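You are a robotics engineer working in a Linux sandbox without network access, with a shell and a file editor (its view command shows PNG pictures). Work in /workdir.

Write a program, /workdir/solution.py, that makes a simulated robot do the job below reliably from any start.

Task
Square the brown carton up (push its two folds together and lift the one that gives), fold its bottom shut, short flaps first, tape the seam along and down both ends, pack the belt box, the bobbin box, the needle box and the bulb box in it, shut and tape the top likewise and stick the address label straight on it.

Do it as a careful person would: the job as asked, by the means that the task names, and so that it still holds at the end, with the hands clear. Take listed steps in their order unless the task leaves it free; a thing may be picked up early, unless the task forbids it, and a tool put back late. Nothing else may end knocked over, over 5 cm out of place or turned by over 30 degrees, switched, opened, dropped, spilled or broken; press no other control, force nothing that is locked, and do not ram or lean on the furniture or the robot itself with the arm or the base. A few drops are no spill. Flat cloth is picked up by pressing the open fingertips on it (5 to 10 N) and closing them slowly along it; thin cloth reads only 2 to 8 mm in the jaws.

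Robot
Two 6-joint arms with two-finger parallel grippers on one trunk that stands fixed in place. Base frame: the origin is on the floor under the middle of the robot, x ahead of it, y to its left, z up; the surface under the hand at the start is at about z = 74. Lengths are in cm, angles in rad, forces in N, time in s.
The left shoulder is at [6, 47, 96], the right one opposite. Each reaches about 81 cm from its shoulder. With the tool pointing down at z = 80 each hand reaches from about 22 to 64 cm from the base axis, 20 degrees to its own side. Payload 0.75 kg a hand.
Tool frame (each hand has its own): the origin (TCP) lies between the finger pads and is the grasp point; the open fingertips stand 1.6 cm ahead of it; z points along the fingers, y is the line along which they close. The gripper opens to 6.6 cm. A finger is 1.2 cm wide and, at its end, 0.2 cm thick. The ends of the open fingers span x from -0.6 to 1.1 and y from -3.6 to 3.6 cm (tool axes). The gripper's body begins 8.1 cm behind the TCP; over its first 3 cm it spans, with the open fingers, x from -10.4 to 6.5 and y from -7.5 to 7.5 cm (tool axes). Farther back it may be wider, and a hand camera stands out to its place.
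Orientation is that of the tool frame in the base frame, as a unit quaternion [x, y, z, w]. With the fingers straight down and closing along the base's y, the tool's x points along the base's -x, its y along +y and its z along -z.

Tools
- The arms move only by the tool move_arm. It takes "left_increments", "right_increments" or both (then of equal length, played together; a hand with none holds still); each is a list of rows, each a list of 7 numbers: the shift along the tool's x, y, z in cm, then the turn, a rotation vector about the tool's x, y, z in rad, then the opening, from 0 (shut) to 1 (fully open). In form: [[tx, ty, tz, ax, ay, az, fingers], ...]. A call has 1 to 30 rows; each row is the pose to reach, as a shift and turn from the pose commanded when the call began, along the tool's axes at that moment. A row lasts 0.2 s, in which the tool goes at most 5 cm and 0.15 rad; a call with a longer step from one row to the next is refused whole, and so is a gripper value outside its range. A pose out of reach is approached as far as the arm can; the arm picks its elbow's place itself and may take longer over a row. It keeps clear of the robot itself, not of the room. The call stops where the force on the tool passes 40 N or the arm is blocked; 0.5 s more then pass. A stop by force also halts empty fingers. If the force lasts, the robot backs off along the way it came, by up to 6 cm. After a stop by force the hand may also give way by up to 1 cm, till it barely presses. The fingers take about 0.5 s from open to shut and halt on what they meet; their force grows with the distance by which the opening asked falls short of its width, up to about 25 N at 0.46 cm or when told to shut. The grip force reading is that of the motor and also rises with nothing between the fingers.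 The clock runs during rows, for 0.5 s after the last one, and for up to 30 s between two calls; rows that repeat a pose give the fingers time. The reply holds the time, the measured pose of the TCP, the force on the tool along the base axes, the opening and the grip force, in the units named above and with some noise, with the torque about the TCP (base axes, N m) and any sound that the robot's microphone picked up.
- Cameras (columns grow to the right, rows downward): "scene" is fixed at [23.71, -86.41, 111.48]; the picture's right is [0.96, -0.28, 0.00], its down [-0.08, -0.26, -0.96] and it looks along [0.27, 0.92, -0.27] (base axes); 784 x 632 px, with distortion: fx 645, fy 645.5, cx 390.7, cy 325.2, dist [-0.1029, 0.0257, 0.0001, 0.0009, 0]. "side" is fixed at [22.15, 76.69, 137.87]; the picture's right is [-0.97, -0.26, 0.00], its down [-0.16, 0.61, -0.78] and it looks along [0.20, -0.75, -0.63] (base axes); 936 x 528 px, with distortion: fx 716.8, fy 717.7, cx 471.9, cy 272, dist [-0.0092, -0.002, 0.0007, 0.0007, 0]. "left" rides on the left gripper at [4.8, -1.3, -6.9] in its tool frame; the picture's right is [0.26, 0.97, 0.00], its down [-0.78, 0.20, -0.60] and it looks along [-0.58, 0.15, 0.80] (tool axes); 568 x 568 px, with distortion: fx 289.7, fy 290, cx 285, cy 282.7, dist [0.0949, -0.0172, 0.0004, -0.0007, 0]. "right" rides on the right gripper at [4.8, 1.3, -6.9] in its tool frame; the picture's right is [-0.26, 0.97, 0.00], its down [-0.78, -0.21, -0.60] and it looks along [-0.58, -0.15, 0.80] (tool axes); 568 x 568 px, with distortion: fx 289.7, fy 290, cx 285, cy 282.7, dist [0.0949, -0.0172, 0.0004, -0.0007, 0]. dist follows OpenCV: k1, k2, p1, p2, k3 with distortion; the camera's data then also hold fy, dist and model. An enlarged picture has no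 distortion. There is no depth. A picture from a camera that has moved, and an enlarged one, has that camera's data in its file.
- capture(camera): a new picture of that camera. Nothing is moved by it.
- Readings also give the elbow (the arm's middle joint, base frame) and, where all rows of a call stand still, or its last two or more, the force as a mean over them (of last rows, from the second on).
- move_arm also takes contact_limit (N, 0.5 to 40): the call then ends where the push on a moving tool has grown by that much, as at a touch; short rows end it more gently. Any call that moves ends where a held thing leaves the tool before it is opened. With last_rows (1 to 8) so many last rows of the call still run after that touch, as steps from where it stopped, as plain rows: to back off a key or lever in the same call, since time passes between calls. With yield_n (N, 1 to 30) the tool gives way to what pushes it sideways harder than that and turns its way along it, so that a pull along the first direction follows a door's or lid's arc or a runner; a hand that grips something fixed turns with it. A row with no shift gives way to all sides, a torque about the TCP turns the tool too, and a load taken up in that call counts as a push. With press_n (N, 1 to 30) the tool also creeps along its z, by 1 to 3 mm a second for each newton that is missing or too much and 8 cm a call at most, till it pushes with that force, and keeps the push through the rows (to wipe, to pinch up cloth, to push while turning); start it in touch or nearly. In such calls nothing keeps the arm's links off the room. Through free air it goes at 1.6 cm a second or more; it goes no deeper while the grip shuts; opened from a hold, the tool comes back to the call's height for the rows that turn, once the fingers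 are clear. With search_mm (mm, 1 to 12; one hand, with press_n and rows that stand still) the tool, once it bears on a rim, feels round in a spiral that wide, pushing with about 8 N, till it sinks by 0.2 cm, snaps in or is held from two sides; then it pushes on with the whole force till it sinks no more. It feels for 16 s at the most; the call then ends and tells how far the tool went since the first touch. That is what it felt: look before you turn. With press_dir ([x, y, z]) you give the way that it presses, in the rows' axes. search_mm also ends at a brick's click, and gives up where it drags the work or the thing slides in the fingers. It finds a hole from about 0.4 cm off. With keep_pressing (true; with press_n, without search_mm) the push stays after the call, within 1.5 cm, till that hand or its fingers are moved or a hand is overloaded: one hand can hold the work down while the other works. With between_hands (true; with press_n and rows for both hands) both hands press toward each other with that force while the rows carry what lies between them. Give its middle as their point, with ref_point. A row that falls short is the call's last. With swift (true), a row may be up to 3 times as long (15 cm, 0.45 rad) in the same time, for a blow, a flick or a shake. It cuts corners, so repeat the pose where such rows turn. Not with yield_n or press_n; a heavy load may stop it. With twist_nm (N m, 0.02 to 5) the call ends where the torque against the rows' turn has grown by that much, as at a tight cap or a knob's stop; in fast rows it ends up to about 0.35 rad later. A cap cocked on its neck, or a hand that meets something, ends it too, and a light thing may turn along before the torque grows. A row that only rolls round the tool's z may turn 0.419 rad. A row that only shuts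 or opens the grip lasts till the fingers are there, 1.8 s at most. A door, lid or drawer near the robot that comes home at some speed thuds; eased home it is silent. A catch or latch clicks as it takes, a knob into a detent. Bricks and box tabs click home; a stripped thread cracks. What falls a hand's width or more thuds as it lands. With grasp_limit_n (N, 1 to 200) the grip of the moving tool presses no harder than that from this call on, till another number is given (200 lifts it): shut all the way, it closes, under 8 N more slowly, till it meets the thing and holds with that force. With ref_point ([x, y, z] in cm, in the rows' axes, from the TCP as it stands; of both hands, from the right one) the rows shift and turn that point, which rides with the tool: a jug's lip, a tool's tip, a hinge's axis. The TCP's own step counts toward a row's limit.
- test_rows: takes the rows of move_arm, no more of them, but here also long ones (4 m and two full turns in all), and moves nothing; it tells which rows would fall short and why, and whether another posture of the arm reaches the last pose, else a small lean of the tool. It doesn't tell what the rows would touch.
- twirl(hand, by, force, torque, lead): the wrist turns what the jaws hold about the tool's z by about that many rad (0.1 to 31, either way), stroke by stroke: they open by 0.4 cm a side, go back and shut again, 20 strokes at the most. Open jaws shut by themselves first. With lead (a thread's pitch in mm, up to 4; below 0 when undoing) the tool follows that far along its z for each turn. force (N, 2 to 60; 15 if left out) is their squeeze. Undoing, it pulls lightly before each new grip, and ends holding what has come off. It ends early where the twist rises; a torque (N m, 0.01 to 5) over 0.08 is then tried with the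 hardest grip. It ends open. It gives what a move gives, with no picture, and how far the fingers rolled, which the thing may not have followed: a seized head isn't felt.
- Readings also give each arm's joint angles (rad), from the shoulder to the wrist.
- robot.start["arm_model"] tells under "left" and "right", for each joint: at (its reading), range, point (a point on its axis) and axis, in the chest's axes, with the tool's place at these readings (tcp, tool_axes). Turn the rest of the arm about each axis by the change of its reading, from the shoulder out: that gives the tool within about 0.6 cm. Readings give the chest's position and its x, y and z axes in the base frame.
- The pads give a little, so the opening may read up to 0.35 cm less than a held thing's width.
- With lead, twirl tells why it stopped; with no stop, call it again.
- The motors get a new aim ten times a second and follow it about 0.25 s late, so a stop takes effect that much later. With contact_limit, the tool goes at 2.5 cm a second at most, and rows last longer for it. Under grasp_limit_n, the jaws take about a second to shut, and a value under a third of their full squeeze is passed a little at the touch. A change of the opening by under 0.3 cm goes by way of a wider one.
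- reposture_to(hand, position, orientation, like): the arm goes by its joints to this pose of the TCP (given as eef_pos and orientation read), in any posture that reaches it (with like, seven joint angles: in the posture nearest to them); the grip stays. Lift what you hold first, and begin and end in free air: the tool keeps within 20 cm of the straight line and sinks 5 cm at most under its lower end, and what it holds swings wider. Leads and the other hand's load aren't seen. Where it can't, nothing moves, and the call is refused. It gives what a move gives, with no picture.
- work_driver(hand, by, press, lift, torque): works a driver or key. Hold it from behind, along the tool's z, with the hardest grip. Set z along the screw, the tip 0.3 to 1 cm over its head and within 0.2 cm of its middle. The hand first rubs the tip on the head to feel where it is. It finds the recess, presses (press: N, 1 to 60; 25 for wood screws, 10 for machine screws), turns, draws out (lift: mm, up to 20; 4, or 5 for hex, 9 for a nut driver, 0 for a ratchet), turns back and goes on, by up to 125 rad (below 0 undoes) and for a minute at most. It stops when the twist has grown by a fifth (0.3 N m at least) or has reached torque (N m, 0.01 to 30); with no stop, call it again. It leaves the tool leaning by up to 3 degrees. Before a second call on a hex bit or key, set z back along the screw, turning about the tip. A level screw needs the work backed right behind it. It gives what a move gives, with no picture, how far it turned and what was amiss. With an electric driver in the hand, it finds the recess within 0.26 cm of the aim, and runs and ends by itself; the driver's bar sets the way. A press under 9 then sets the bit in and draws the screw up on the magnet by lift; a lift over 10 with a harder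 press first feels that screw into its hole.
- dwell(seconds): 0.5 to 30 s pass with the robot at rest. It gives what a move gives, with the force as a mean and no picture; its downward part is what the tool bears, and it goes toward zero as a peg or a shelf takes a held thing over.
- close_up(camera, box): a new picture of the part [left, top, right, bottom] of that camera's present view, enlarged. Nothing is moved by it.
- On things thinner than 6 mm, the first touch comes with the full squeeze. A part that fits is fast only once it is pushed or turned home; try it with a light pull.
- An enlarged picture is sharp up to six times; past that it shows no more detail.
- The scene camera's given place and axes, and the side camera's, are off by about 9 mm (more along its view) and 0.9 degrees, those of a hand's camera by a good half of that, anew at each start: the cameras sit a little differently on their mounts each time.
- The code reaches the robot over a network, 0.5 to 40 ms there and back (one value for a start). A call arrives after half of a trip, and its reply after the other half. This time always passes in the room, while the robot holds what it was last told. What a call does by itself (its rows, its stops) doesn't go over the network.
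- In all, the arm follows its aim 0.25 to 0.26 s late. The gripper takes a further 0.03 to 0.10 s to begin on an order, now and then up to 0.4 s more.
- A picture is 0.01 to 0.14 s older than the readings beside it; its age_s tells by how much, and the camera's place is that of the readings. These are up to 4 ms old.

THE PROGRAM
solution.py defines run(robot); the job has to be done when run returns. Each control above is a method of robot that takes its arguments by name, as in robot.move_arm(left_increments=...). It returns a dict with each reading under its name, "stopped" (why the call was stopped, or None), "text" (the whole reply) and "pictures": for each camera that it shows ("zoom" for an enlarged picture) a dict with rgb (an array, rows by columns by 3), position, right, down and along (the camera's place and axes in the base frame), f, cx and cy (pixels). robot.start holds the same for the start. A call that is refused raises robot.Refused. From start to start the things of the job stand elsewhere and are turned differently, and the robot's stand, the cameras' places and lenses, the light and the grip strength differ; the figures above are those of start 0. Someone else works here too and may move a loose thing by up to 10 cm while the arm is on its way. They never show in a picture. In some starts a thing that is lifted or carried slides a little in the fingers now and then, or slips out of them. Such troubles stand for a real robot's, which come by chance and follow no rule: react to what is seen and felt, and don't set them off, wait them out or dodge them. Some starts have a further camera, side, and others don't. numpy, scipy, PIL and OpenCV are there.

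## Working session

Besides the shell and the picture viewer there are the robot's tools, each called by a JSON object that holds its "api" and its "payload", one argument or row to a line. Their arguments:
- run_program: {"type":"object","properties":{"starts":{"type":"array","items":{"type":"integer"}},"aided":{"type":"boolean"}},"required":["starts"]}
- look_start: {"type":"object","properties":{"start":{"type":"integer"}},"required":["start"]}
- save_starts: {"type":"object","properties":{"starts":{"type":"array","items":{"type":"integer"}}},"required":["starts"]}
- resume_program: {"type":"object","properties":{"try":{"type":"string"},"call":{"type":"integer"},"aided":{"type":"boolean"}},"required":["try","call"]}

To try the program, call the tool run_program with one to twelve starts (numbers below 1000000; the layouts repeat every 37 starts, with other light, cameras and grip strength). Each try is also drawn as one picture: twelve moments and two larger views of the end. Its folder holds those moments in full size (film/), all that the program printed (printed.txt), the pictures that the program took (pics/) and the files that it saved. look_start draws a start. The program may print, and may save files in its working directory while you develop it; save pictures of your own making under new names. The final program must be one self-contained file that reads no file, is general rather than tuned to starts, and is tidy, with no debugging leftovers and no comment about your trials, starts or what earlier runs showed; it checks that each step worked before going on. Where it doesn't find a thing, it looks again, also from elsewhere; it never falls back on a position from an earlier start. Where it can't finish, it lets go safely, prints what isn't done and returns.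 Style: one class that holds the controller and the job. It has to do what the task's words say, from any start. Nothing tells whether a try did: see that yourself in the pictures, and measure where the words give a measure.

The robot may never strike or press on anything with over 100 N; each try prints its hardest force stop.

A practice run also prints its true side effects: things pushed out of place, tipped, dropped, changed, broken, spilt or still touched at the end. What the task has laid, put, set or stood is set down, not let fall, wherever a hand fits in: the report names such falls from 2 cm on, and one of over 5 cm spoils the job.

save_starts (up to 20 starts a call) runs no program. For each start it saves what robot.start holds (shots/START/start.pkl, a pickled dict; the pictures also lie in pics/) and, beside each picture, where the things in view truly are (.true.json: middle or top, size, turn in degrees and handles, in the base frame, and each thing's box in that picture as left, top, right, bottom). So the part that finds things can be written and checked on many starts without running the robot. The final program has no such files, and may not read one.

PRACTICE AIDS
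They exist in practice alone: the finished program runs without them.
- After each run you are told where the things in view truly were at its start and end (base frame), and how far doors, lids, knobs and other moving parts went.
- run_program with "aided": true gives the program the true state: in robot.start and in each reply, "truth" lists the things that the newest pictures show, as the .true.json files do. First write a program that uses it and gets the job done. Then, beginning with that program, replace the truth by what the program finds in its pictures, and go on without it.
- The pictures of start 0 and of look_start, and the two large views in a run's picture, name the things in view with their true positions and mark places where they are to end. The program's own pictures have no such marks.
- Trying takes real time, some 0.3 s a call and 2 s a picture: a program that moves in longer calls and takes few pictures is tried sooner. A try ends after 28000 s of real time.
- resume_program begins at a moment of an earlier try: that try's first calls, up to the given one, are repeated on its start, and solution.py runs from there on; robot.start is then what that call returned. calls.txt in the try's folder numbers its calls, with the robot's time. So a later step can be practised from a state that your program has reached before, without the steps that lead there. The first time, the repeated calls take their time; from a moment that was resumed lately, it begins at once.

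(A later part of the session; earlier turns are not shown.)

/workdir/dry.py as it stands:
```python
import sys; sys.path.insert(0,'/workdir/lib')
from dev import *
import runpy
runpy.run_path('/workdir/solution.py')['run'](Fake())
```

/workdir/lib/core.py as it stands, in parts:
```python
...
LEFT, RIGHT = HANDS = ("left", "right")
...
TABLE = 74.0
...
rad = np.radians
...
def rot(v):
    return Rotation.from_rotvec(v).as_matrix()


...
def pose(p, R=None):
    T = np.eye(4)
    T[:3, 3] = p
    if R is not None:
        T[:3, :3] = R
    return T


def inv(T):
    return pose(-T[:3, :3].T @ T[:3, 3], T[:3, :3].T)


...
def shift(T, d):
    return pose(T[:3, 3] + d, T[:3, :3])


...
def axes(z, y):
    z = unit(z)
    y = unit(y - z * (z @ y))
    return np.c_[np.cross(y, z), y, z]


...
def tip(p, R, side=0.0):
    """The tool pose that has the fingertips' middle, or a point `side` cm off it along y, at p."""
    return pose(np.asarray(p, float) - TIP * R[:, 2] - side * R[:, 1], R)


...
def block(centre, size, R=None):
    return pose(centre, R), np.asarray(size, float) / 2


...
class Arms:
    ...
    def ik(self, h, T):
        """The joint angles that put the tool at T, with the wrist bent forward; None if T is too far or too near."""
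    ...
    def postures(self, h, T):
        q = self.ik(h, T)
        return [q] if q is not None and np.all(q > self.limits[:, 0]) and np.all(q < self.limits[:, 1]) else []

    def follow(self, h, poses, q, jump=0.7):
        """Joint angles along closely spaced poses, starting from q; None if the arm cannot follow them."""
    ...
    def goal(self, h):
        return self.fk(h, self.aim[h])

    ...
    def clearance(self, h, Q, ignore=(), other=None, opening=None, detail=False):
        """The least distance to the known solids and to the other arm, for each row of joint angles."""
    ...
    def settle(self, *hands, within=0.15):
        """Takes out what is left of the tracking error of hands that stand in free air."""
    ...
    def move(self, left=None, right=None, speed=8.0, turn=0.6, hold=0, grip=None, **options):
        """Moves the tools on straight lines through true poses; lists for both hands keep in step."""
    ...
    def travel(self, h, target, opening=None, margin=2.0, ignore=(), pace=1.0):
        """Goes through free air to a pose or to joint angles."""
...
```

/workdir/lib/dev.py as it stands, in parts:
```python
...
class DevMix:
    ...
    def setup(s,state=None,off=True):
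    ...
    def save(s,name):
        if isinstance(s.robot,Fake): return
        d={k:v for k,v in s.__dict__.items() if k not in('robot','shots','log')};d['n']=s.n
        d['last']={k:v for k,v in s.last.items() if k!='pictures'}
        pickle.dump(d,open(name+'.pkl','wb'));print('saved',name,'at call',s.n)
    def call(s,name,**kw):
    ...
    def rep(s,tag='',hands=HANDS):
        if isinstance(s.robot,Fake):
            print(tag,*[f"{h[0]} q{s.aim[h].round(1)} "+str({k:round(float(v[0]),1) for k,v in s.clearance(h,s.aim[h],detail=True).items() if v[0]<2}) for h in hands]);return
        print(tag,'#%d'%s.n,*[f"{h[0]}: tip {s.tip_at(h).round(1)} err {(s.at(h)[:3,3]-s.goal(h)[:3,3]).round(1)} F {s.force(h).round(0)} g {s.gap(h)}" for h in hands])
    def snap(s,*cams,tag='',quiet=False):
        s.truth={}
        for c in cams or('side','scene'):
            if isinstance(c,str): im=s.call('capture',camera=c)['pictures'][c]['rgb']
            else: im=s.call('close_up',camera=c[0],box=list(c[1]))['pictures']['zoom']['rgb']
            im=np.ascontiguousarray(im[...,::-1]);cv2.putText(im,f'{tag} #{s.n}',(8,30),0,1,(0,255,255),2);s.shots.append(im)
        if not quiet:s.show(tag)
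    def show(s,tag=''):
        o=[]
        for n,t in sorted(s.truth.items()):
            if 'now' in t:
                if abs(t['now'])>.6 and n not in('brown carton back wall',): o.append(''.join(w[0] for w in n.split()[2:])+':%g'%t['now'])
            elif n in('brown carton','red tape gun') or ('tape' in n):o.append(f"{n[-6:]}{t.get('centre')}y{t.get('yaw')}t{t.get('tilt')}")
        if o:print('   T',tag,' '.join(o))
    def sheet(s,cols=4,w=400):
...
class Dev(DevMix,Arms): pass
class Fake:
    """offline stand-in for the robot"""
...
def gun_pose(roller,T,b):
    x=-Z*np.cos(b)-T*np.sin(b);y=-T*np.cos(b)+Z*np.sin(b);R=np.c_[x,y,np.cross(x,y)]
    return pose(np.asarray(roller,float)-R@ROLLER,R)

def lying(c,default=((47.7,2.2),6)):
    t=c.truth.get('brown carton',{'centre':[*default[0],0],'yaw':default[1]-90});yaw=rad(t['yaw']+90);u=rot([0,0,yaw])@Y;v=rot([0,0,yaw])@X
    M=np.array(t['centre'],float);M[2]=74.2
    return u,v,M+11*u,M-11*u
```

```bash
cd /workdir; cat > tmp/s1.py <<'EOF'
import sys; sys.path.insert(0,'/workdir/lib')
from dev import *
c=Dev(Fake()).setup('029_start0/air')
H=c.H
def path(cx,cy,az,top):
    T=rot(Z*rad(az))@X;C=np.array([cx,cy,top])
    P=[(-12.2,-5,0),(-11,1.2,15),(0,1.2,25),(11,1.2,30),(12.2,-5,50)]
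    return [gun_pose(C+T*t+Z*z,T,rad(b))@inv(H) for t,z,b in P]
for a in ((42,-10,135,91.6),(42,-10,160,91.6),(42,-10,180,91.6),(42,-10,135,84.6),(42,-10,160,84.6),(42,-10,180,84.6)):
    print(a)
    for T in path(*a):
        q=c.ik(RIGHT,T);print('  ',T[:3,3].round(0),T[:3,2].round(1),None if q is None else q.round(1))
print(c.limits.T)
EOF
python tmp/s1.py
```

```text
(42, -10, 135, 91.6)
   [ 53. -20. 106.] [ 0.6  0.6 -0.6] [0.4 0.1 1.7 0.7 0.5 2.2]
   [ 49. -15. 113.] [ 0.7  0.5 -0.5] [ 0.6  0.   1.6 -0.   0.5  2.9]
   [ 39.  -5. 112.] [ 0.7  0.4 -0.5] [ 1.1  0.1  1.6 -0.8  0.7 -2.6]
   [ 30.   4. 111.] [ 0.8  0.4 -0.5] [ 1.4  0.3  1.4 -1.   1.  -2.5]
   [ 25.   9. 102.] [ 0.9  0.3 -0.4] [ 1.5  0.6  1.3 -1.3  1.2 -2.4]
(42, -10, 160, 91.6)
   [ 57. -14. 106.] [ 0.3  0.8 -0.6] [0.4 0.5 1.2 0.9 0.9 1.9]
   [ 51. -12. 113.] [ 0.4  0.7 -0.5] [0.5 0.2 1.4 0.7 0.8 2. ]
   [ 37.  -7. 112.] [ 0.5  0.7 -0.5] [ 0.9 -0.1  1.8  0.2  0.4  2.5]
   [ 25.  -3. 111.] [ 0.5  0.7 -0.5] [ 1.3 -0.1  1.9 -0.8  0.5 -2.8]
   [ 18.  -0. 102.] [ 0.7  0.6 -0.4] [ 1.6  0.1  2.  -1.6  0.8 -2.1]
(42, -10, 180, 91.6)
   [ 57.  -9. 106.] [-0.   0.8 -0.6] [0.4 0.8 0.5 0.9 1.4 2. ]
   [ 51.  -9. 113.] [ 0.1  0.8 -0.5] [0.5 0.4 1.1 0.9 1.1 1.7]
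   [ 36.  -9. 112.] [ 0.2  0.8 -0.5] [ 0.7 -0.1  1.8  0.9  0.7  1.5]
   [ 24.  -9. 111.] [ 0.3  0.8 -0.5] [ 1.1 -0.4  2.1  0.5  0.4  2. ]
   [ 17.  -9. 102.] [ 0.4  0.8 -0.4] [ 1.5 -0.3  2.5 -2.1  0.4 -1.8]
(42, -10, 135, 84.6)
   [ 53. -20.  99.] [ 0.6  0.6 -0.6] [0.4 0.2 1.8 1.1 0.4 1.8]
   [ 49. -15. 106.] [ 0.7  0.5 -0.5] [ 0.6  0.1  1.8 -0.   0.3  2.9]
   [ 39.  -5. 105.] [ 0.7  0.4 -0.5] [ 1.1  0.1  1.8 -1.1  0.5 -2.3]
   [ 30.   4. 104.] [ 0.8  0.4 -0.5] [ 1.4  0.3  1.5 -1.1  0.9 -2.2]
   [25.  9. 95.] [ 0.9  0.3 -0.4] [ 1.5  0.7  1.4 -1.4  1.1 -2.2]
(42, -10, 160, 84.6)
   [ 57. -14.  99.] [ 0.3  0.8 -0.6] [0.4 0.5 1.4 1.  0.8 1.7]
   [ 51. -12. 106.] [ 0.4  0.7 -0.5] [0.5 0.2 1.6 0.9 0.6 1.7]
   [ 37.  -7. 105.] [ 0.5  0.7 -0.5] [ 0.9 -0.   2.   0.3  0.2  2.3]
   [ 25.  -3. 104.] [ 0.5  0.7 -0.5] [ 1.3 -0.1  2.  -1.2  0.4 -2.3]
   [18. -0. 95.] [ 0.7  0.6 -0.4] [ 1.6  0.3  2.1 -1.8  0.8 -1.8]
(42, -10, 180, 84.6)
   [57. -9. 99.] [-0.   0.8 -0.6] [0.4 0.8 0.8 1.  1.2 1.7]
   [ 51.  -9. 106.] [ 0.1  0.8 -0.5] [0.5 0.4 1.3 1.  1.  1.5]
   [ 36.  -9. 105.] [ 0.2  0.8 -0.5] [ 0.7 -0.   2.   1.1  0.6  1.2]
   [ 24.  -9. 104.] [ 0.3  0.8 -0.5] [ 1.1 -0.3  2.3  1.1  0.2  1.4]
   [17. -9. 95.] [ 0.4  0.8 -0.4] [ 1.5 -0.1  2.6 -2.5  0.6 -1.3]
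[[-2.95 -1.72  0.13 -2.95  0.2  -2.95]
 [ 2.95  1.12  3.01  2.95  2.    2.95]]
```

```bash
cd /workdir; cat > tmp/s2.py <<'EOF'
import sys; sys.path.insert(0,'/workdir/lib')
from dev import *
c=Dev(Fake()).setup('039_start0/rel')
COR=np.array([(a,b,d) for a in(-11,11) for b in(-7.5,7.5) for d in(-12.65,12.65)])
def K(xy,yaw,tipping):
    R=rot(Z*rad(yaw))@rot(Y*rad(tipping))@np.c_[Y,Z,X]
    return pose([*xy,TABLE-(COR@R.T)[:,2].min()],R)
def way(x0,y0,sgn):
    return [K((x0+(42-x0)*s,y0+(-8-y0)*s),7*(1-s),90*s) for s in np.linspace(0,1,10)]+[K((42,-8),sgn*90*s,90) for s in np.linspace(0,1,10)[1:]]
for h,sg in((RIGHT,1),(LEFT,-1)):
  for x0,y0 in((47,2),(44,-8)):
    print(h,x0,y0)
    for al in(0,10,20,30,40,50):
      row=[]
      for tau in(0,15,25):
       for ys in(1,-1):
        z=rot(X*rad(tau))@np.array([sg*np.sin(rad(al)),0,np.cos(rad(al))]);y=rot(X*rad(tau))@Y*ys
        G=tip([0,7.5,-10],axes(z,y));P=[k@G for k in way(x0,y0,-sg)]
        q=c.postures(h,P[0]);Q=c.follow(h,P,q[0],.9) if q else None
        row.append('   --   ' if Q is None else f'{Q[:,4].min():.1f} c{c.clearance(h,Q,ignore=("arm","carton")).min():4.1f}')
      print(al,row)
EOF
python tmp/s2.py
```

```text
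right 47 2
0 ['   --   ', '   --   ', '   --   ', '   --   ', '   --   ', '   --   ']
10 ['   --   ', '0.8 c 2.1', '   --   ', '   --   ', '   --   ', '   --   ']
20 ['   --   ', '0.5 c 2.1', '   --   ', '   --   ', '   --   ', '   --   ']
30 ['   --   ', '   --   ', '   --   ', '   --   ', '   --   ', '   --   ']
40 ['   --   ', '   --   ', '   --   ', '   --   ', '   --   ', '   --   ']
50 ['   --   ', '   --   ', '   --   ', '   --   ', '   --   ', '   --   ']
right 44 -8
0 ['   --   ', '   --   ', '   --   ', '   --   ', '   --   ', '   --   ']
10 ['   --   ', '0.7 c 2.1', '   --   ', '   --   ', '   --   ', '   --   ']
20 ['   --   ', '0.5 c 2.1', '   --   ', '   --   ', '   --   ', '   --   ']
30 ['   --   ', '   --   ', '   --   ', '   --   ', '   --   ', '   --   ']
40 ['   --   ', '   --   ', '   --   ', '   --   ', '   --   ', '   --   ']
50 ['   --   ', '   --   ', '   --   ', '   --   ', '   --   ', '   --   ']
left 47 2
0 ['   --   ', '   --   ', '   --   ', '   --   ', '   --   ', '   --   ']
10 ['   --   ', '   --   ', '   --   ', '   --   ', '   --   ', '   --   ']
20 ['   --   ', '   --   ', '   --   ', '   --   ', '   --   ', '   --   ']
30 ['   --   ', '   --   ', '   --   ', '   --   ', '   --   ', '   --   ']
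40 ['   --   ', '   --   ', '   --   ', '   --   ', '   --   ', '   --   ']
50 ['   --   ', '   --   ', '   --   ', '   --   ', '   --   ', '   --   ']
left 44 -8
0 ['   --   ', '   --   ', '   --   ', '   --   ', '   --   ', '   --   ']
10 ['   --   ', '   --   ', '   --   ', '   --   ', '   --   ', '   --   ']
20 ['   --   ', '   --   ', '   --   ', '   --   ', '   --   ', '   --   ']
30 ['   --   ', '   --   ', '   --   ', '   --   ', '   --   ', '   --   ']
40 ['   --   ', '   --   ', '   --   ', '   --   ', '   --   ', '   --   ']
50 ['   --   ', '   --   ', '   --   ', '   --   ', '   --   ', '   --   ']
```

```bash
cd /workdir; cat >> lib/dev.py <<'EOF'
COR=np.array([(a,b,d) for a in(-11,11) for b in(-7.5,7.5) for d in(-12.65,12.65)])
def Kof(xy,yaw,tipping,lift=0):
    R=rot(Z*rad(yaw))@rot(Y*rad(tipping))@np.c_[Y,Z,X]
    return pose([*xy,TABLE+lift-(COR@R.T)[:,2].min()],R)
def tr(c,*names):
    for n in names:
        t=c.truth.get('brown carton'+(' '+n if n else ''))
        if t: print('   ',n,{k:v for k,v in t.items() if k in('centre','pivot','axis','now','top','yaw','tilt')})
EOF
cat > solution.py <<'EOF'
import sys; sys.path.insert(0,'/workdir/lib')
from dev import *
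SC=('scene',(160,100,660,560));SD=('side',(300,60,700,400))
def run(robot):
    c=Dev(robot).setup('039_start0/rel')
    try: job(c)
    finally: c.sheet(4,400)
def job(c):
    c.solids.pop('carton',0)
    c.move(left=shift(c.goal(LEFT),Z*3-X*1),right=shift(c.goal(RIGHT),Z*8-Y*3),speed=12)
    c.snap('scene',quiet=True);tr(c,'','back wall','back bottom flap');c.shots=[]
    u,v,A,B=lying(c,((47.2,3.0),7));M=(A+B)/2-u*2.7
    c.solids['carton']=block(M+u*1.3+Z*7.4,[25.3,25,15.3],np.c_[v,u,Z])
    c.solids['tray']=block([42,27,76],[30,20,4]);c.solids['gun']=block([43,-39,77],[31,13,6])
    c.travel(LEFT,tip([30,28,98],axes(-Z+X*.5-Y*.3,Y)),opening=1,margin=1)
    way=[Kof(M[:2]+([42,-8]-M[:2])*s,7*(1-s),90*s,.3*min(1,4*s)) for s in np.linspace(0,1,10)]+[Kof((42,-8),-90*s,90,.5) for s in np.linspace(0,1,7)[1:]]+[Kof((42,-8),-90,90,0)]
    R=axes([np.sin(.26),0,np.cos(.26)],-Y);G=lambda d:tip([0,7.5,-12.65+d],R)
    c.travel(RIGHT,way[0]@G(-2),opening=.6,margin=1);c.settle(RIGHT)
    c.move(right=way[0]@G(3),speed=5);c.move(grip={RIGHT:0},hold=2);c.rep('grip',[RIGHT]);c.snap(SC,tag='grip')
    c.move(right=[k@G(3) for k in way[1:5]],turn=.4);c.snap(SC,tag='40')
    c.move(right=[k@G(3) for k in way[5:10]],turn=.4);c.snap(SC,tag='90');c.rep('up',[RIGHT])
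    c.move(right=[k@G(3) for k in way[10:]],turn=.5);c.snap(SC,tag='yaw');c.rep('yaw',[RIGHT])
    c.move(grip={RIGHT:.4},hold=1);c.move(right=shift(c.goal(RIGHT),Z*6));c.snap(SC,SD,tag='free');tr(c,'','back wall','back bottom flap','left bottom flap','right bottom flap','inside');c.save('stand')
EOF
python dry.py
```

```text
grip r q[ 1.3  0.7  1.9 -2.2  1.2  1.1] {'carton': -1.0}
up r q[ 0.7  0.8  0.7  0.2  1.5 -0.9] {}
yaw r q[ 0.8  0.3  1.5 -0.2  1.2  0.9] {}
```

{"api": "resume_program", "payload": {
  "try": "039_start0",
  "call": 56,
  "aided": true
}}

```text
start 0: the program ran to its end; ended at 107 s after 20 calls; force stops 1, the hardest at 40 N; side effects: none; picture: runs/040_start0/film.png
truly, at the start (base frame, cm): brown carton middle [46.5, 1.4, 74.2], turned -87.0 degrees; belt box middle [52.2, 27.6, 75.9], turned -84.0 degrees; brown carton inside top [42.0, 1.1, 81.8], turned -87.0 degrees; bobbin box middle [43.8, 26.5, 75.8], turned -89.0 degrees; needle box middle [33.5, 30.6, 75.6], turned 2.0 degrees; bulb box middle [34.1, 22.1, 76.1], turned 7.0 degrees; address label middle [67.2, -27.2, 81.5], turned -101.0 degrees; brown carton back bottom flap middle [38.5, -14.1, 75.1], turned to 0.0 degrees (shut 90.0, open 0.0); brown carton right bottom flap middle [39.0, -17.6, 74.4], turned to -0.0 degrees (shut 90.0, open 0.0); brown carton back wall middle [47.3, -13.6, 75.1], turned to 178.0 degrees (shut 90.0, open 0.0); brown carton front bottom flap middle [37.6, 0.9, 74.2], turned to 0.0 degrees (shut 90.0, open 0.0); brown carton right wall middle [47.5, -17.1, 74.4], turned to 2.0 degrees (shut 90.0, open 0.0); brown carton left bottom flap middle [37.8, 4.4, 74.8], turned to 0.0 degrees (shut 90.0, open 0.0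); order tray middle [42.3, 26.9, 74.6], turned -86.0 degrees; brown carton left wall middle [46.3, 4.9, 74.8], turned to 2.0 degrees (shut 90.0, open 0.0); brown carton back top flap middle [56.2, -13.1, 75.1], turned to 0.0 degrees (shut 90.0, open 0.0)
truly, at the end (base frame, cm): brown carton middle [44.1, 0.7, 86.6], turned -179.0 degrees; belt box middle [52.2, 27.6, 75.9], turned -84.0 degrees; brown carton inside top [44.2, -7.0, 91.1], turned -179.0 degrees; bobbin box middle [43.8, 26.5, 75.8], turned -89.0 degrees; needle box middle [33.5, 30.6, 75.6], turned 2.0 degrees; bulb box middle [34.1, 22.1, 76.1], turned 7.0 degrees; address label middle [67.2, -27.2, 81.5], turned -101.0 degrees; brown carton back bottom flap middle [41.2, -14.5, 95.5], turned to -1.1 degrees (shut 90.0, open 0.0); brown carton right bottom flap middle [31.5, -7.0, 95.1], turned to 1.4 degrees (shut 90.0, open 0.0); brown carton left bottom flap middle [53.4, -6.7, 95.1], turned to 6.2 degrees (shut 90.0, open 0.0); brown carton back wall middle [41.2, -14.4, 86.6], turned to 101.9 degrees (shut 90.0, open 0.0); brown carton front bottom flap middle [44.1, 0.7, 95.5], turned to 0.2 degrees (shut 90.0, open 0.0); brown carton right wall middle [31.4, -7.0, 86.6], turned to 78.1 degrees (shut 90.0, open 0.0); brown carton left wall middle [53.8, -6.8, 86.6], turned to 78.1 degrees (shut 90.0, open 0.0); brown carton back top flap middle [41.2, -14.4, 77.8], turned to 0.0 degrees (shut 90.0, open 0.0); brown carton right top flap middle [31.4, -6.9, 78.2], turned to 0.0 degrees (shut 90.0, open 0.0)
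truly, parts that move: brown carton back bottom flap turns from 90 (shut) to 0 (open) degrees: 0 at the start, -3.2 to 2.1 on the way, -1.1 at the end; brown carton right bottom flap turns from 90 (shut) to 0 (open) degrees: -0 at the start, -0 to 2.4 on the way, 1.4 at the end; brown carton back wall turns from 90 (shut) to 0 (open) degrees: 178 at the start, 45 to 178 on the way, 101.9 at the end; brown carton front bottom flap turns from 90 (shut) to 0 (open) degrees: 0 at the start, -0.1 to 0.5 on the way, 0.2 at the end; brown carton right wall turns from 90 (shut) to 0 (open) degrees: 2 at the start, 2 to 135 on the way, 78.1 at the end; brown carton left bottom flap turns from 90 (shut) to 0 (open) degrees: 0 at the start, 0 to 6.6 on the way, 6.2 at the end; brown carton left wall turns from 90 (shut) to 0 (open) degrees: 2 at the start, 2 to 92.2 on the way, 78.1 at the end; brown carton back top flap turns from 90 (shut) to 0 (open) degrees: 0 at the start, 0 to 0 on the way, 0 at the end
     {'centre': [47.2, 3.0, 74.2], 'yaw': -83.0, 'tilt': 0}
    back wall {'centre': [47.6, 0.3, 89.3], 'axis': [-0.99, -0.12, 0.0], 'pivot': [48.8, -10.6, 89.1], 'now': 100.5}
    back bottom flap {'centre': [38.7, -0.7, 89.4], 'axis': [0.12, -0.99, 0.0], 'pivot': [42.5, -0.3, 89.3], 'now': -1.2}
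grip #65 r: tip [38.  -0.5 89.7] err [0.  0.4 0.7] F [-2. -5.  5.] g 0.27
   T grip carton[47.3, 3.0, 74.2]y-83.0t0 bbf:2.1 lbf:6.2 lw:79.7 rbf:1.4 rw:79.7
   T 40 carton[39.7, -0.3, 82.2]y-86.0t39 bbf:-1.1 lbf:6.2 lw:78.2 rbf:1.4 rw:78.2
   T 90 carton[35.0, -4.6, 86.9]y-90.0t87 bbf:-1.6 lbf:6.2 lw:78.2 rbf:1.4 rw:78.2
up #70 r: tip [49.4 -7.6 97.5] err [-0.1  0.3  0.9] F [-14. -11.  -5.] g 0.27
   T yaw carton[44.3, 0.7, 86.9]y-179.0t90 bbf:-1.2 lbf:6.2 lw:78.3 rbf:1.4 rw:78.3
yaw #72 r: tip [ 41.7 -14.9  96.9] err [-0.3  0.5  0.6] F [ 8.  8. -1.] g 0.27
   T free carton[44.1, 0.7, 86.6]y-179.0t90 bbf:-1.1 lbf:6.2 lw:78.1 rbf:1.4 rw:78.1
     {'centre': [44.1, 0.7, 86.6], 'yaw': -179.0, 'tilt': 90}
    back wall {'centre': [41.2, -14.4, 86.6], 'axis': [0.0, 0.0, 1.0], 'pivot': [30.2, -14.3, 86.6], 'now': 101.9}
    back bottom flap {'centre': [41.2, -14.5, 95.5], 'axis': [-1.0, -0.01, 0.0], 'pivot': [41.2, -14.4, 91.7], 'now': -1.1}
    left bottom flap {'centre': [53.4, -6.7, 95.1], 'axis': [-0.19, -0.98, 0.0], 'pivot': [53.8, -6.8, 91.3], 'now': 6.2}
    right bottom flap {'centre': [31.5, -7.0, 95.1], 'axis': [0.19, 0.98, 0.0], 'pivot': [31.4, -6.9, 91.3], 'now': 1.4}
    inside {'top': [44.2, -7.0, 91.1], 'yaw': -179.0}
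saved stand at call 76
```

View /workdir/tmp/m.png

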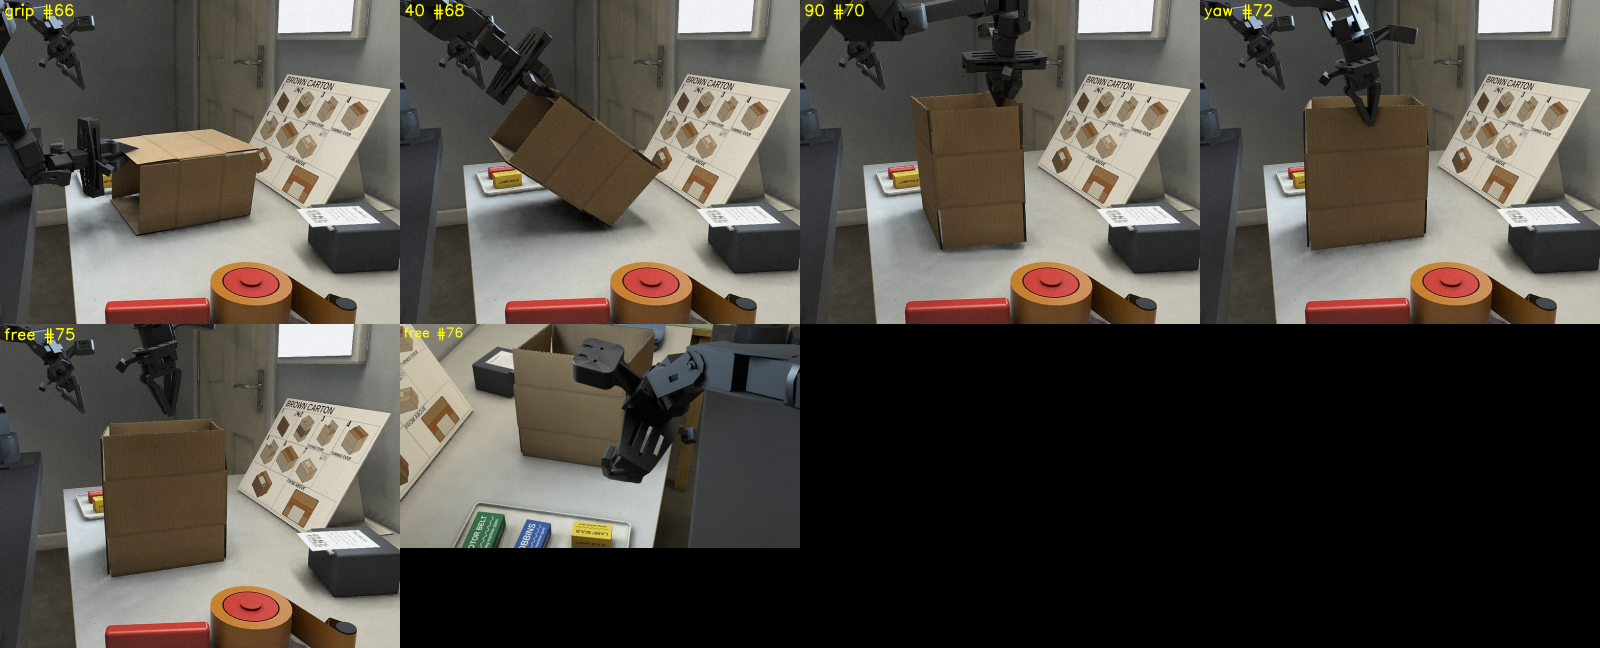

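```bash
cd /workdir
cat > solution.py <<'EOF'
import sys; sys.path.insert(0,'/workdir/lib')
from dev import *
SC=('scene',(200,100,600,450));SD=('side',(400,0,750,260))
def run(robot):
    c=Dev(robot).setup('040_start0/stand')
    try: job(c)
    finally: c.sheet(4,400)
def job(c):
    c.solids['carton']=block([42.6,-6.9,86.5],[25,15.3,25.2])
    P={LEFT:np.array([31.4,-6.9,91.3]),RIGHT:np.array([53.8,-6.8,91.3])};n=rot(Z*rad(-11))@X;e=np.cross(Z,n)
    def W(h,phi,r,out=.3):
        s=1 if h==LEFT else -1;f=rad(phi);k=min(1,max(phi,0)/90)
        z=np.array([.1,-.26,-1]) if h==LEFT else np.array([.2-.05*k,.5-.22*k,-1])
        return tip(P[h]-s*e*2+r*(np.sin(f)*n*s+np.cos(f)*Z)+out*(np.sin(f)*Z-np.cos(f)*n*s),axes(z,X*s))
    for h in HANDS: c.travel(h,shift(W(h,0,6.5,2),Z*3),opening=0,margin=1)
    c.move(**{h:W(h,0,6.3,2) for h in HANDS});c.settle(*HANDS);c.rep('in');c.snap(SC,tag='in')
    r=lambda f:np.interp(f,[0,90,135],[6.3,4.5,4])
    def go(*fs,out=.3): c.move(**{h:[W(h,f,r(f),out) for f in fs] for h in HANDS},speed=6,hold=2)
    go(15,30,45);c.snap(SC,tag='45');go(30,15,0,out=1);c.snap(SC,tag='45 rel');c.shots.pop()
    go(30,45,60,75,90);c.rep(90);c.snap(SC,SD,tag='90');go(75,60,45,30,15,out=1);c.snap(SC,SD,tag='90 rel');c.save('r90')
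    go(45,60,75,90,105,120,135);c.rep(135);c.snap(SC,SD,tag='135');c.save('h135');go(120,105,90,70,50,out=1);c.snap(SC,SD,tag='135 rel');c.save('r135')
EOF
python dry.py
```

```text
Traceback (most recent call last):
  File "/workdir/dry.py", line 4, in <module>
    runpy.run_path('/workdir/solution.py')['run'](Fake())
    ~~~~~~~~~~~~~~~~~~~~~~~~~~~~~~~~~~~~~~~~~~~~~^^^^^^^^
  File "/workdir/solution.py", line 6, in run
    try: job(c)
         ~~~^^^
  File "/workdir/solution.py", line 15, in job
    for h in HANDS: c.travel(h,shift(W(h,0,6.5,2),Z*3),opening=0,margin=1)
                    ~~~~~~~~^^^^^^^^^^^^^^^^^^^^^^^^^^^^^^^^^^^^^^^^^^^^^^
  File "/workdir/lib/core.py", line 356, in travel
    raise Stuck(f"a pose is out of the {h} hand's reach")
core.Stuck: a pose is out of the right hand's reach
```

```bash
cd /workdir; sed -i 's/np.array(\[.2-.05\*k,.5-.22\*k,-1\])/np.array([.27-.17*k,.75-.5*k,-1])/; s/shift(W(h,0,6.5,2),Z\*3)/shift(W(h,0,6.5,2),Z*2)/; s/P\[h\]-s\*e\*2+/P[h]-s*e*(2 if s>0 else 2*k*2-2)+/' solution.py; python dry.py
```

```text
in l q[ 1.2  0.7  0.7  0.   1.4 -0.4] {'carton': 0.4} r q[ 0.5  0.6  1.1  0.5  1.  -1.2] {'carton': -0.8}Traceback (most recent call last):
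  File "/workdir/dry.py", line 4, in <module>
    runpy.run_path('/workdir/solution.py')['run'](Fake())
    ~~~~~~~~~~~~~~~~~~~~~~~~~~~~~~~~~~~~~~~~~~~~~^^^^^^^^
  File "/workdir/solution.py", line 6, in run
    try: job(c)
         ~~~^^^
  File "/workdir/solution.py", line 19, in job
    go(15,30,45);c.snap(SC,tag='45');go(30,15,0,out=1);c.snap(SC,tag='45 rel');c.shots.pop()
    ~~^^^^^^^^^^
  File "/workdir/solution.py", line 18, in go
    def go(*fs,out=.3): c.move(**{h:[W(h,f,r(f),out) for f in fs] for h in HANDS},speed=6,hold=2)
                        ~~~~~~^^^^^^^^^^^^^^^^^^^^^^^^^^^^^^^^^^^^^^^^^^^^^^^^^^^^^^^^^^^^^^^^^^^
  File "/workdir/lib/core.py", line 342, in move
    raise Stuck("a hand cannot follow its way")
core.Stuck: a hand cannot follow its way
```

```bash
cd /workdir; cat > solution.py <<'EOF'
import sys; sys.path.insert(0,'/workdir/lib')
from dev import *
SC=('scene',(160,100,600,480));SD=('side',(350,0,750,300))
def run(robot):
    c=Dev(robot).setup('039_start0/rel')
    try: job(c)
    finally: c.sheet(4,400)
def job(c):
    c.solids.pop('carton',0)
    c.move(left=shift(c.goal(LEFT),Z*3-X*1),right=shift(c.goal(RIGHT),Z*8-Y*3),speed=12)
    u,v,A,B=lying(c,((47.2,3.0),7));M=(A+B)/2-u*2.7
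    c.solids['carton']=block(M+u*1.3+Z*7.4,[25.3,25,15.3],np.c_[v,u,Z])
    c.solids['tray']=block([42,27,76],[30,20,4]);c.solids['gun']=block([43,-39,77],[31,13,6])
    c.travel(LEFT,tip([30,28,98],axes(-Z+X*.5-Y*.3,Y)),opening=1,margin=1)
    way=[Kof(M[:2]+([39,-5]-M[:2])*s,7*(1-s),90*s,.3*min(1,4*s)) for s in np.linspace(0,1,10)]+[Kof((39,-5),0,90,-.3)]
    R=axes([np.sin(.26),0,np.cos(.26)],-Y);G=lambda d:tip([0,7.5,-12.65+d],R)
    c.travel(RIGHT,way[0]@G(-2),opening=.6,margin=1);c.settle(RIGHT)
    c.move(right=way[0]@G(3),speed=5);c.move(grip={RIGHT:0},hold=2)
    c.move(right=[k@G(3) for k in way[1:]],turn=.5)
    c.move(grip={RIGHT:.4},hold=1);c.move(right=shift(c.goal(RIGHT),Z*5-Y*3));c.snap('scene');c.shots=[];tr(c,'','left bottom flap','right bottom flap');c.save('stand')
    ctr=np.array(c.truth.get('brown carton',{'centre':[31.7,-2,0]})['centre'],float);n=rot(Z*rad(-11.5))@X;ctr=ctr+n*7.5;ctr[2]=91.3
    c.solids['carton']=block(ctr-Z*4.8,[15.3,25,25.2])
    def W(h,phi,r,out=.3):
        s=1 if h==RIGHT else -1;f=rad(phi);m=np.cross(Z,n)*s;lam=rad(np.interp(phi,[0,90,135],[25,25,12]))
        return tip(ctr-Y*s*11+n*1.5+r*(np.sin(f)*m+np.cos(f)*Z)+out*(np.sin(f)*Z-np.cos(f)*m),axes(-Z+m*np.tan(lam)+n*.22,np.cross(Z,n)))
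    for h in HANDS: c.travel(h,W(h,0,6.5,2.5),opening=0,margin=1)
    c.settle(*HANDS);c.rep('in');c.snap(SC,tag='in')
    r=lambda f:np.interp(f,[0,90,135],[6.3,4.5,4])
    def go(*fs,out=.3): c.move(**{h:[W(h,f,r(f),out) for f in fs] for h in HANDS},speed=6,hold=2)
    go(15,30,45);c.snap(SC,tag='45');go(30,15,0,out=1);c.snap(SC,tag='45 rel');c.shots.pop()
    go(30,45,60,75,90);c.rep(90);c.snap(SC,SD,tag='90');go(75,60,45,30,15,out=1);c.snap(SC,SD,tag='90 rel');c.save('r90')
    go(45,60,75,90,105,120,135);c.rep(135);c.snap(SC,SD,tag='135');c.save('h135');go(120,105,90,70,50,out=1);c.snap(SC,SD,tag='135 rel');c.save('r135')
EOF
python dry.py
```

```text
in l q[0.7 0.3 1.5 0.3 1.  0.3] {'carton': 0.4} r q[0.7 0.  1.8 0.2 0.8 0.7] {'carton': 0.9}
90 l q[0.8 0.4 1.5 0.3 0.8 0.4] {'carton': -6.5} r q[0.8 0.3 1.7 0.1 0.7 0.9] {'carton': -6.0}
135 l q[0.9 0.5 1.4 0.  0.9 0.7] {'carton': -5.6} r q[ 0.8  0.4  1.6 -0.1  0.9  1. ] {'carton': -5.7}
```

{"api": "resume_program", "payload": {
  "try": "039_start0",
  "call": 56,
  "aided": true
}}

```text
start 0: the program ran to its end; ended at 122 s after 32 calls; force stops 0; side effects: pk carton front bottom is still touched; picture: runs/041_start0/film.png
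truly, at the start (base frame, cm): brown carton middle [46.5, 1.4, 74.2], turned -87.0 degrees; belt box middle [52.2, 27.6, 75.9], turned -84.0 degrees; brown carton inside top [42.0, 1.1, 81.8], turned -87.0 degrees; bobbin box middle [43.8, 26.5, 75.8], turned -89.0 degrees; needle box middle [33.5, 30.6, 75.6], turned 2.0 degrees; bulb box middle [34.1, 22.1, 76.1], turned 7.0 degrees; address label middle [67.2, -27.2, 81.5], turned -101.0 degrees; brown carton back bottom flap middle [38.5, -14.1, 75.1], turned to 0.0 degrees (shut 90.0, open 0.0); brown carton right bottom flap middle [39.0, -17.6, 74.4], turned to -0.0 degrees (shut 90.0, open 0.0); brown carton back wall middle [47.3, -13.6, 75.1], turned to 178.0 degrees (shut 90.0, open 0.0); brown carton front bottom flap middle [37.6, 0.9, 74.2], turned to 0.0 degrees (shut 90.0, open 0.0); brown carton right wall middle [47.5, -17.1, 74.4], turned to 2.0 degrees (shut 90.0, open 0.0); brown carton left bottom flap middle [37.8, 4.4, 74.8], turned to 0.0 degrees (shut 90.0, open 0.0); order tray middle [42.3, 26.9, 74.6], turned -86.0 degrees; brown carton left wall middle [46.3, 4.9, 74.8], turned to 2.0 degrees (shut 90.0, open 0.0); brown carton back top flap middle [56.2, -13.1, 75.1], turned to 0.0 degrees (shut 90.0, open 0.0)
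truly, at the end (base frame, cm): brown carton middle [33.2, -7.8, 86.6], turned -14.0 degrees; belt box middle [52.2, 27.6, 75.9], turned -84.0 degrees; brown carton inside top [35.0, -0.3, 91.1], turned -14.0 degrees; bobbin box middle [43.8, 26.5, 75.8], turned -89.0 degrees; needle box middle [33.5, 30.6, 75.6], turned 2.0 degrees; bulb box middle [34.1, 22.1, 76.1], turned 7.0 degrees; address label middle [67.2, -27.2, 81.5], turned -101.0 degrees; brown carton back bottom flap middle [44.3, 2.7, 95.5], turned to 1.4 degrees (shut 90.0, open 0.0); brown carton front bottom flap middle [33.2, -7.8, 95.5], turned to -0.3 degrees (shut 90.0, open 0.0); brown carton right bottom flap middle [49.6, -5.2, 95.1], turned to -0.4 degrees (shut 90.0, open 0.0); brown carton back wall middle [44.4, 2.8, 86.6], turned to 123.8 degrees (shut 90.0, open 0.0); brown carton left bottom flap middle [28.2, 0.0, 95.1], turned to 4.5 degrees (shut 90.0, open 0.0); brown carton right wall middle [49.6, -5.2, 86.6], turned to 56.2 degrees (shut 90.0, open 0.0); brown carton left wall middle [28.0, 0.2, 86.6], turned to 56.2 degrees (shut 90.0, open 0.0); brown carton back top flap middle [44.4, 2.8, 77.8], turned to 0.3 degrees (shut 90.0, open 0.0); brown carton right top flap middle [49.6, -5.2, 78.2], turned to 0.0 degrees (shut 90.0, open 0.0)
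truly, parts that move: brown carton back bottom flap turns from 90 (shut) to 0 (open) degrees: 0 at the start, -5.5 to 8.3 on the way, 1.4 at the end; brown carton right bottom flap turns from 90 (shut) to 0 (open) degrees: -0 at the start, -4 to 4.6 on the way, -0.4 at the end; brown carton back wall turns from 90 (shut) to 0 (open) degrees: 178 at the start, 100.3 to 178 on the way, 123.8 at the end; brown carton front bottom flap turns from 90 (shut) to 0 (open) degrees: 0 at the start, -7.2 to 1 on the way, -0.3 at the end; brown carton right wall turns from 90 (shut) to 0 (open) degrees: 2 at the start, 2 to 79.7 on the way, 56.2 at the end; brown carton left bottom flap turns from 90 (shut) to 0 (open) degrees: 0 at the start, 0 to 10.8 on the way, 4.5 at the end; brown carton left wall turns from 90 (shut) to 0 (open) degrees: 2 at the start, 2 to 79.7 on the way, 56.2 at the end; brown carton back top flap turns from 90 (shut) to 0 (open) degrees: 0 at the start, -0.9 to 1.9 on the way, 0.3 at the end
   T  carton[32.2, -1.6, 86.6]y-90.0t90 lbf:6.2 lw:77.7 rbf:1.4 rw:77.7
     {'centre': [32.2, -1.6, 86.6], 'yaw': -90.0, 'tilt': 90}
    left bottom flap {'centre': [39.6, 7.6, 95.1], 'axis': [0.98, -0.21, 0.0], 'pivot': [39.7, 8.0, 91.3], 'now': 6.2}
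    right bottom flap {'centre': [39.7, -14.3, 95.1], 'axis': [-0.98, 0.21, 0.0], 'pivot': [39.7, -14.4, 91.3], 'now': 1.4}
saved stand at call 67
in #71 l: tip [41.6 10.  97.8] err [ 0.1 -0.   0. ] F [-9.  8. -2.] g 0.0 r: tip [ 40.5 -16.8  97.7] err [ 0.   0.1 -0.1] F [-7. -6. -3.] g 0.0
   T in carton[32.2, -1.6, 86.6]y-90.0t90 lbf:6.2 lw:77.7 rbf:1.4 rw:77.7
   T 45 carton[32.7, 0.3, 86.6]y-58.0t90 bbf:-5.5 fbf:-7.2 lbf:10.8 lw:37.8 rbf:4.6 rw:37.8
   T 45 rel carton[32.2, -2.8, 86.6]y-60.0t90 bbf:-1.4 fbf:-1.5 lbf:7.3 lw:59.2 rbf:1.4 rw:59.2
90 #77 l: tip [40.5  3.3 92. ] err [0.3 0.1 0.4] F [ 6. -3. 10.] g 0.0 r: tip [ 42.3 -10.   91.2] err [ 0.4 -0.  -0.4] F [-1. -1.  4.] g 0.0
   T 90 carton[33.1, -1.2, 86.6]y-44.0t90 bbf:-1.2 btf:-0.9 fbf:-3.4 lbf:5.4 lw:30.1 rbf:1.4 rw:30.1
   T 90 rel carton[33.2, -5.6, 86.6]y-37.0t90 fbf:-1.3 lbf:5.6 lw:57.2 rbf:1.2 rw:57.2
saved r90 at call 82
135 #83 l: tip [41.   4.1 90.6] err [ 0.5 -0.4  1.9] F [-6. 11. 13.] g 0.0 r: tip [ 42.6 -10.6  90.8] err [0.9 0.7 2.1] F [-7. -9. 16.] g 0.0
   T 135 carton[32.5, -5.4, 86.6]y-19.0t90 bbf:8.3 btf:1.9 fbf:1 lbf:1.3 lw:42.6 rbf:-4 rw:42.6
saved h135 at call 85
   T 135 rel carton[33.2, -7.8, 86.6]y-14.0t90 bbf:1.4 lbf:4.5 lw:56.2 rw:56.2
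saved r135 at call 88
```

View /workdir/tmp/m.png

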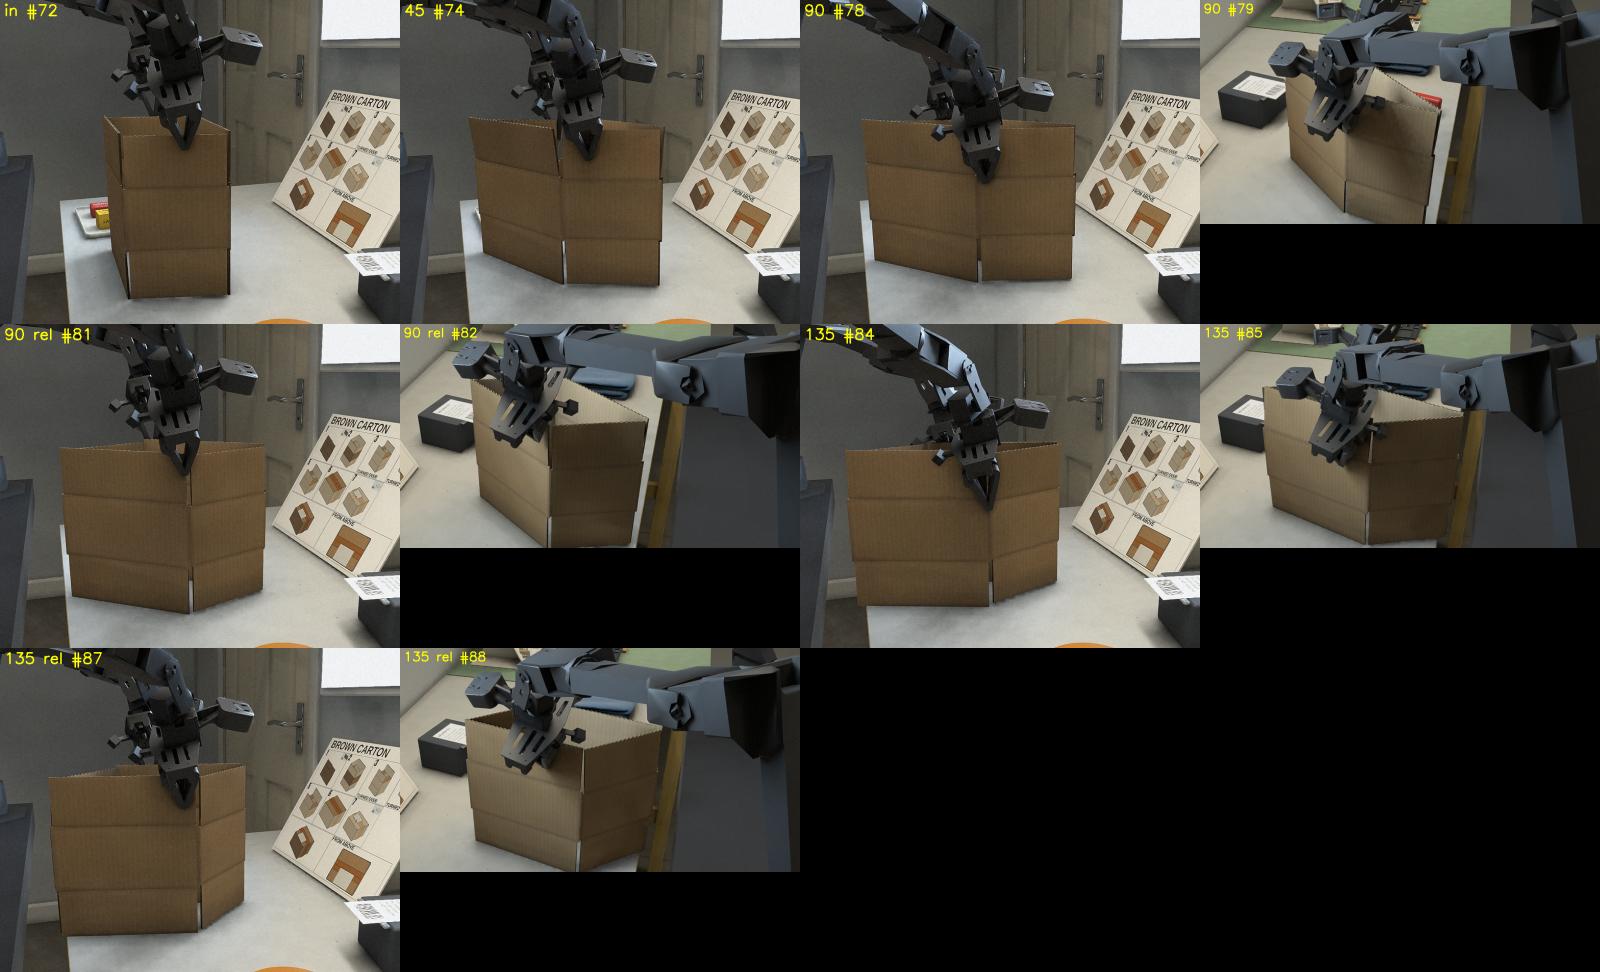

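```bash
cd /workdir
cat > solution.py <<'EOF'
import sys; sys.path.insert(0,'/workdir/lib')
from dev import *
SC=('scene',(160,160,620,540))
def run(robot):
    c=Dev(robot).setup('039_start0/p90')
    try: job(c)
    finally: c.sheet(4,400)
def job(c):
    u,v,A,B=lying(c,((46.6,-8.1),7));B=B-v*3
    RRf=lambda a:axes(-Z*np.cos(a)+u*np.sin(a),-v)
    wall=lambda O,th,r,out:O+r*(-u*np.cos(rad(th))+Z*np.sin(rad(th)))+out*(u*np.sin(rad(th))+Z*np.cos(rad(th)))
    W=lambda th:tip(wall(B,th,12.5,.3),RRf(.45))
    def go(*t,**k): c.move(right=[W(x) for x in t],speed=8,**k)
    def rel(tag): go(110,95,80,65,50,35,hold=2);c.snap('scene',tag=tag+' rel');go(50,65,80,95)
    go(105,120);c.snap('scene',tag='120');rel('short')
    go(105,120);c.snap('scene',tag='120');rel('again')
    go(105,120);c.call('dwell',seconds=15);c.snap('scene',tag='120');rel('long')
    go(105,120,130);c.snap('scene',tag='130');go(120);rel('130')
    go(105,120,130);c.call('dwell',seconds=15);c.snap('scene',tag='130');go(120);rel('130 long')
EOF
python dry.py
```

```text
(no output)
```

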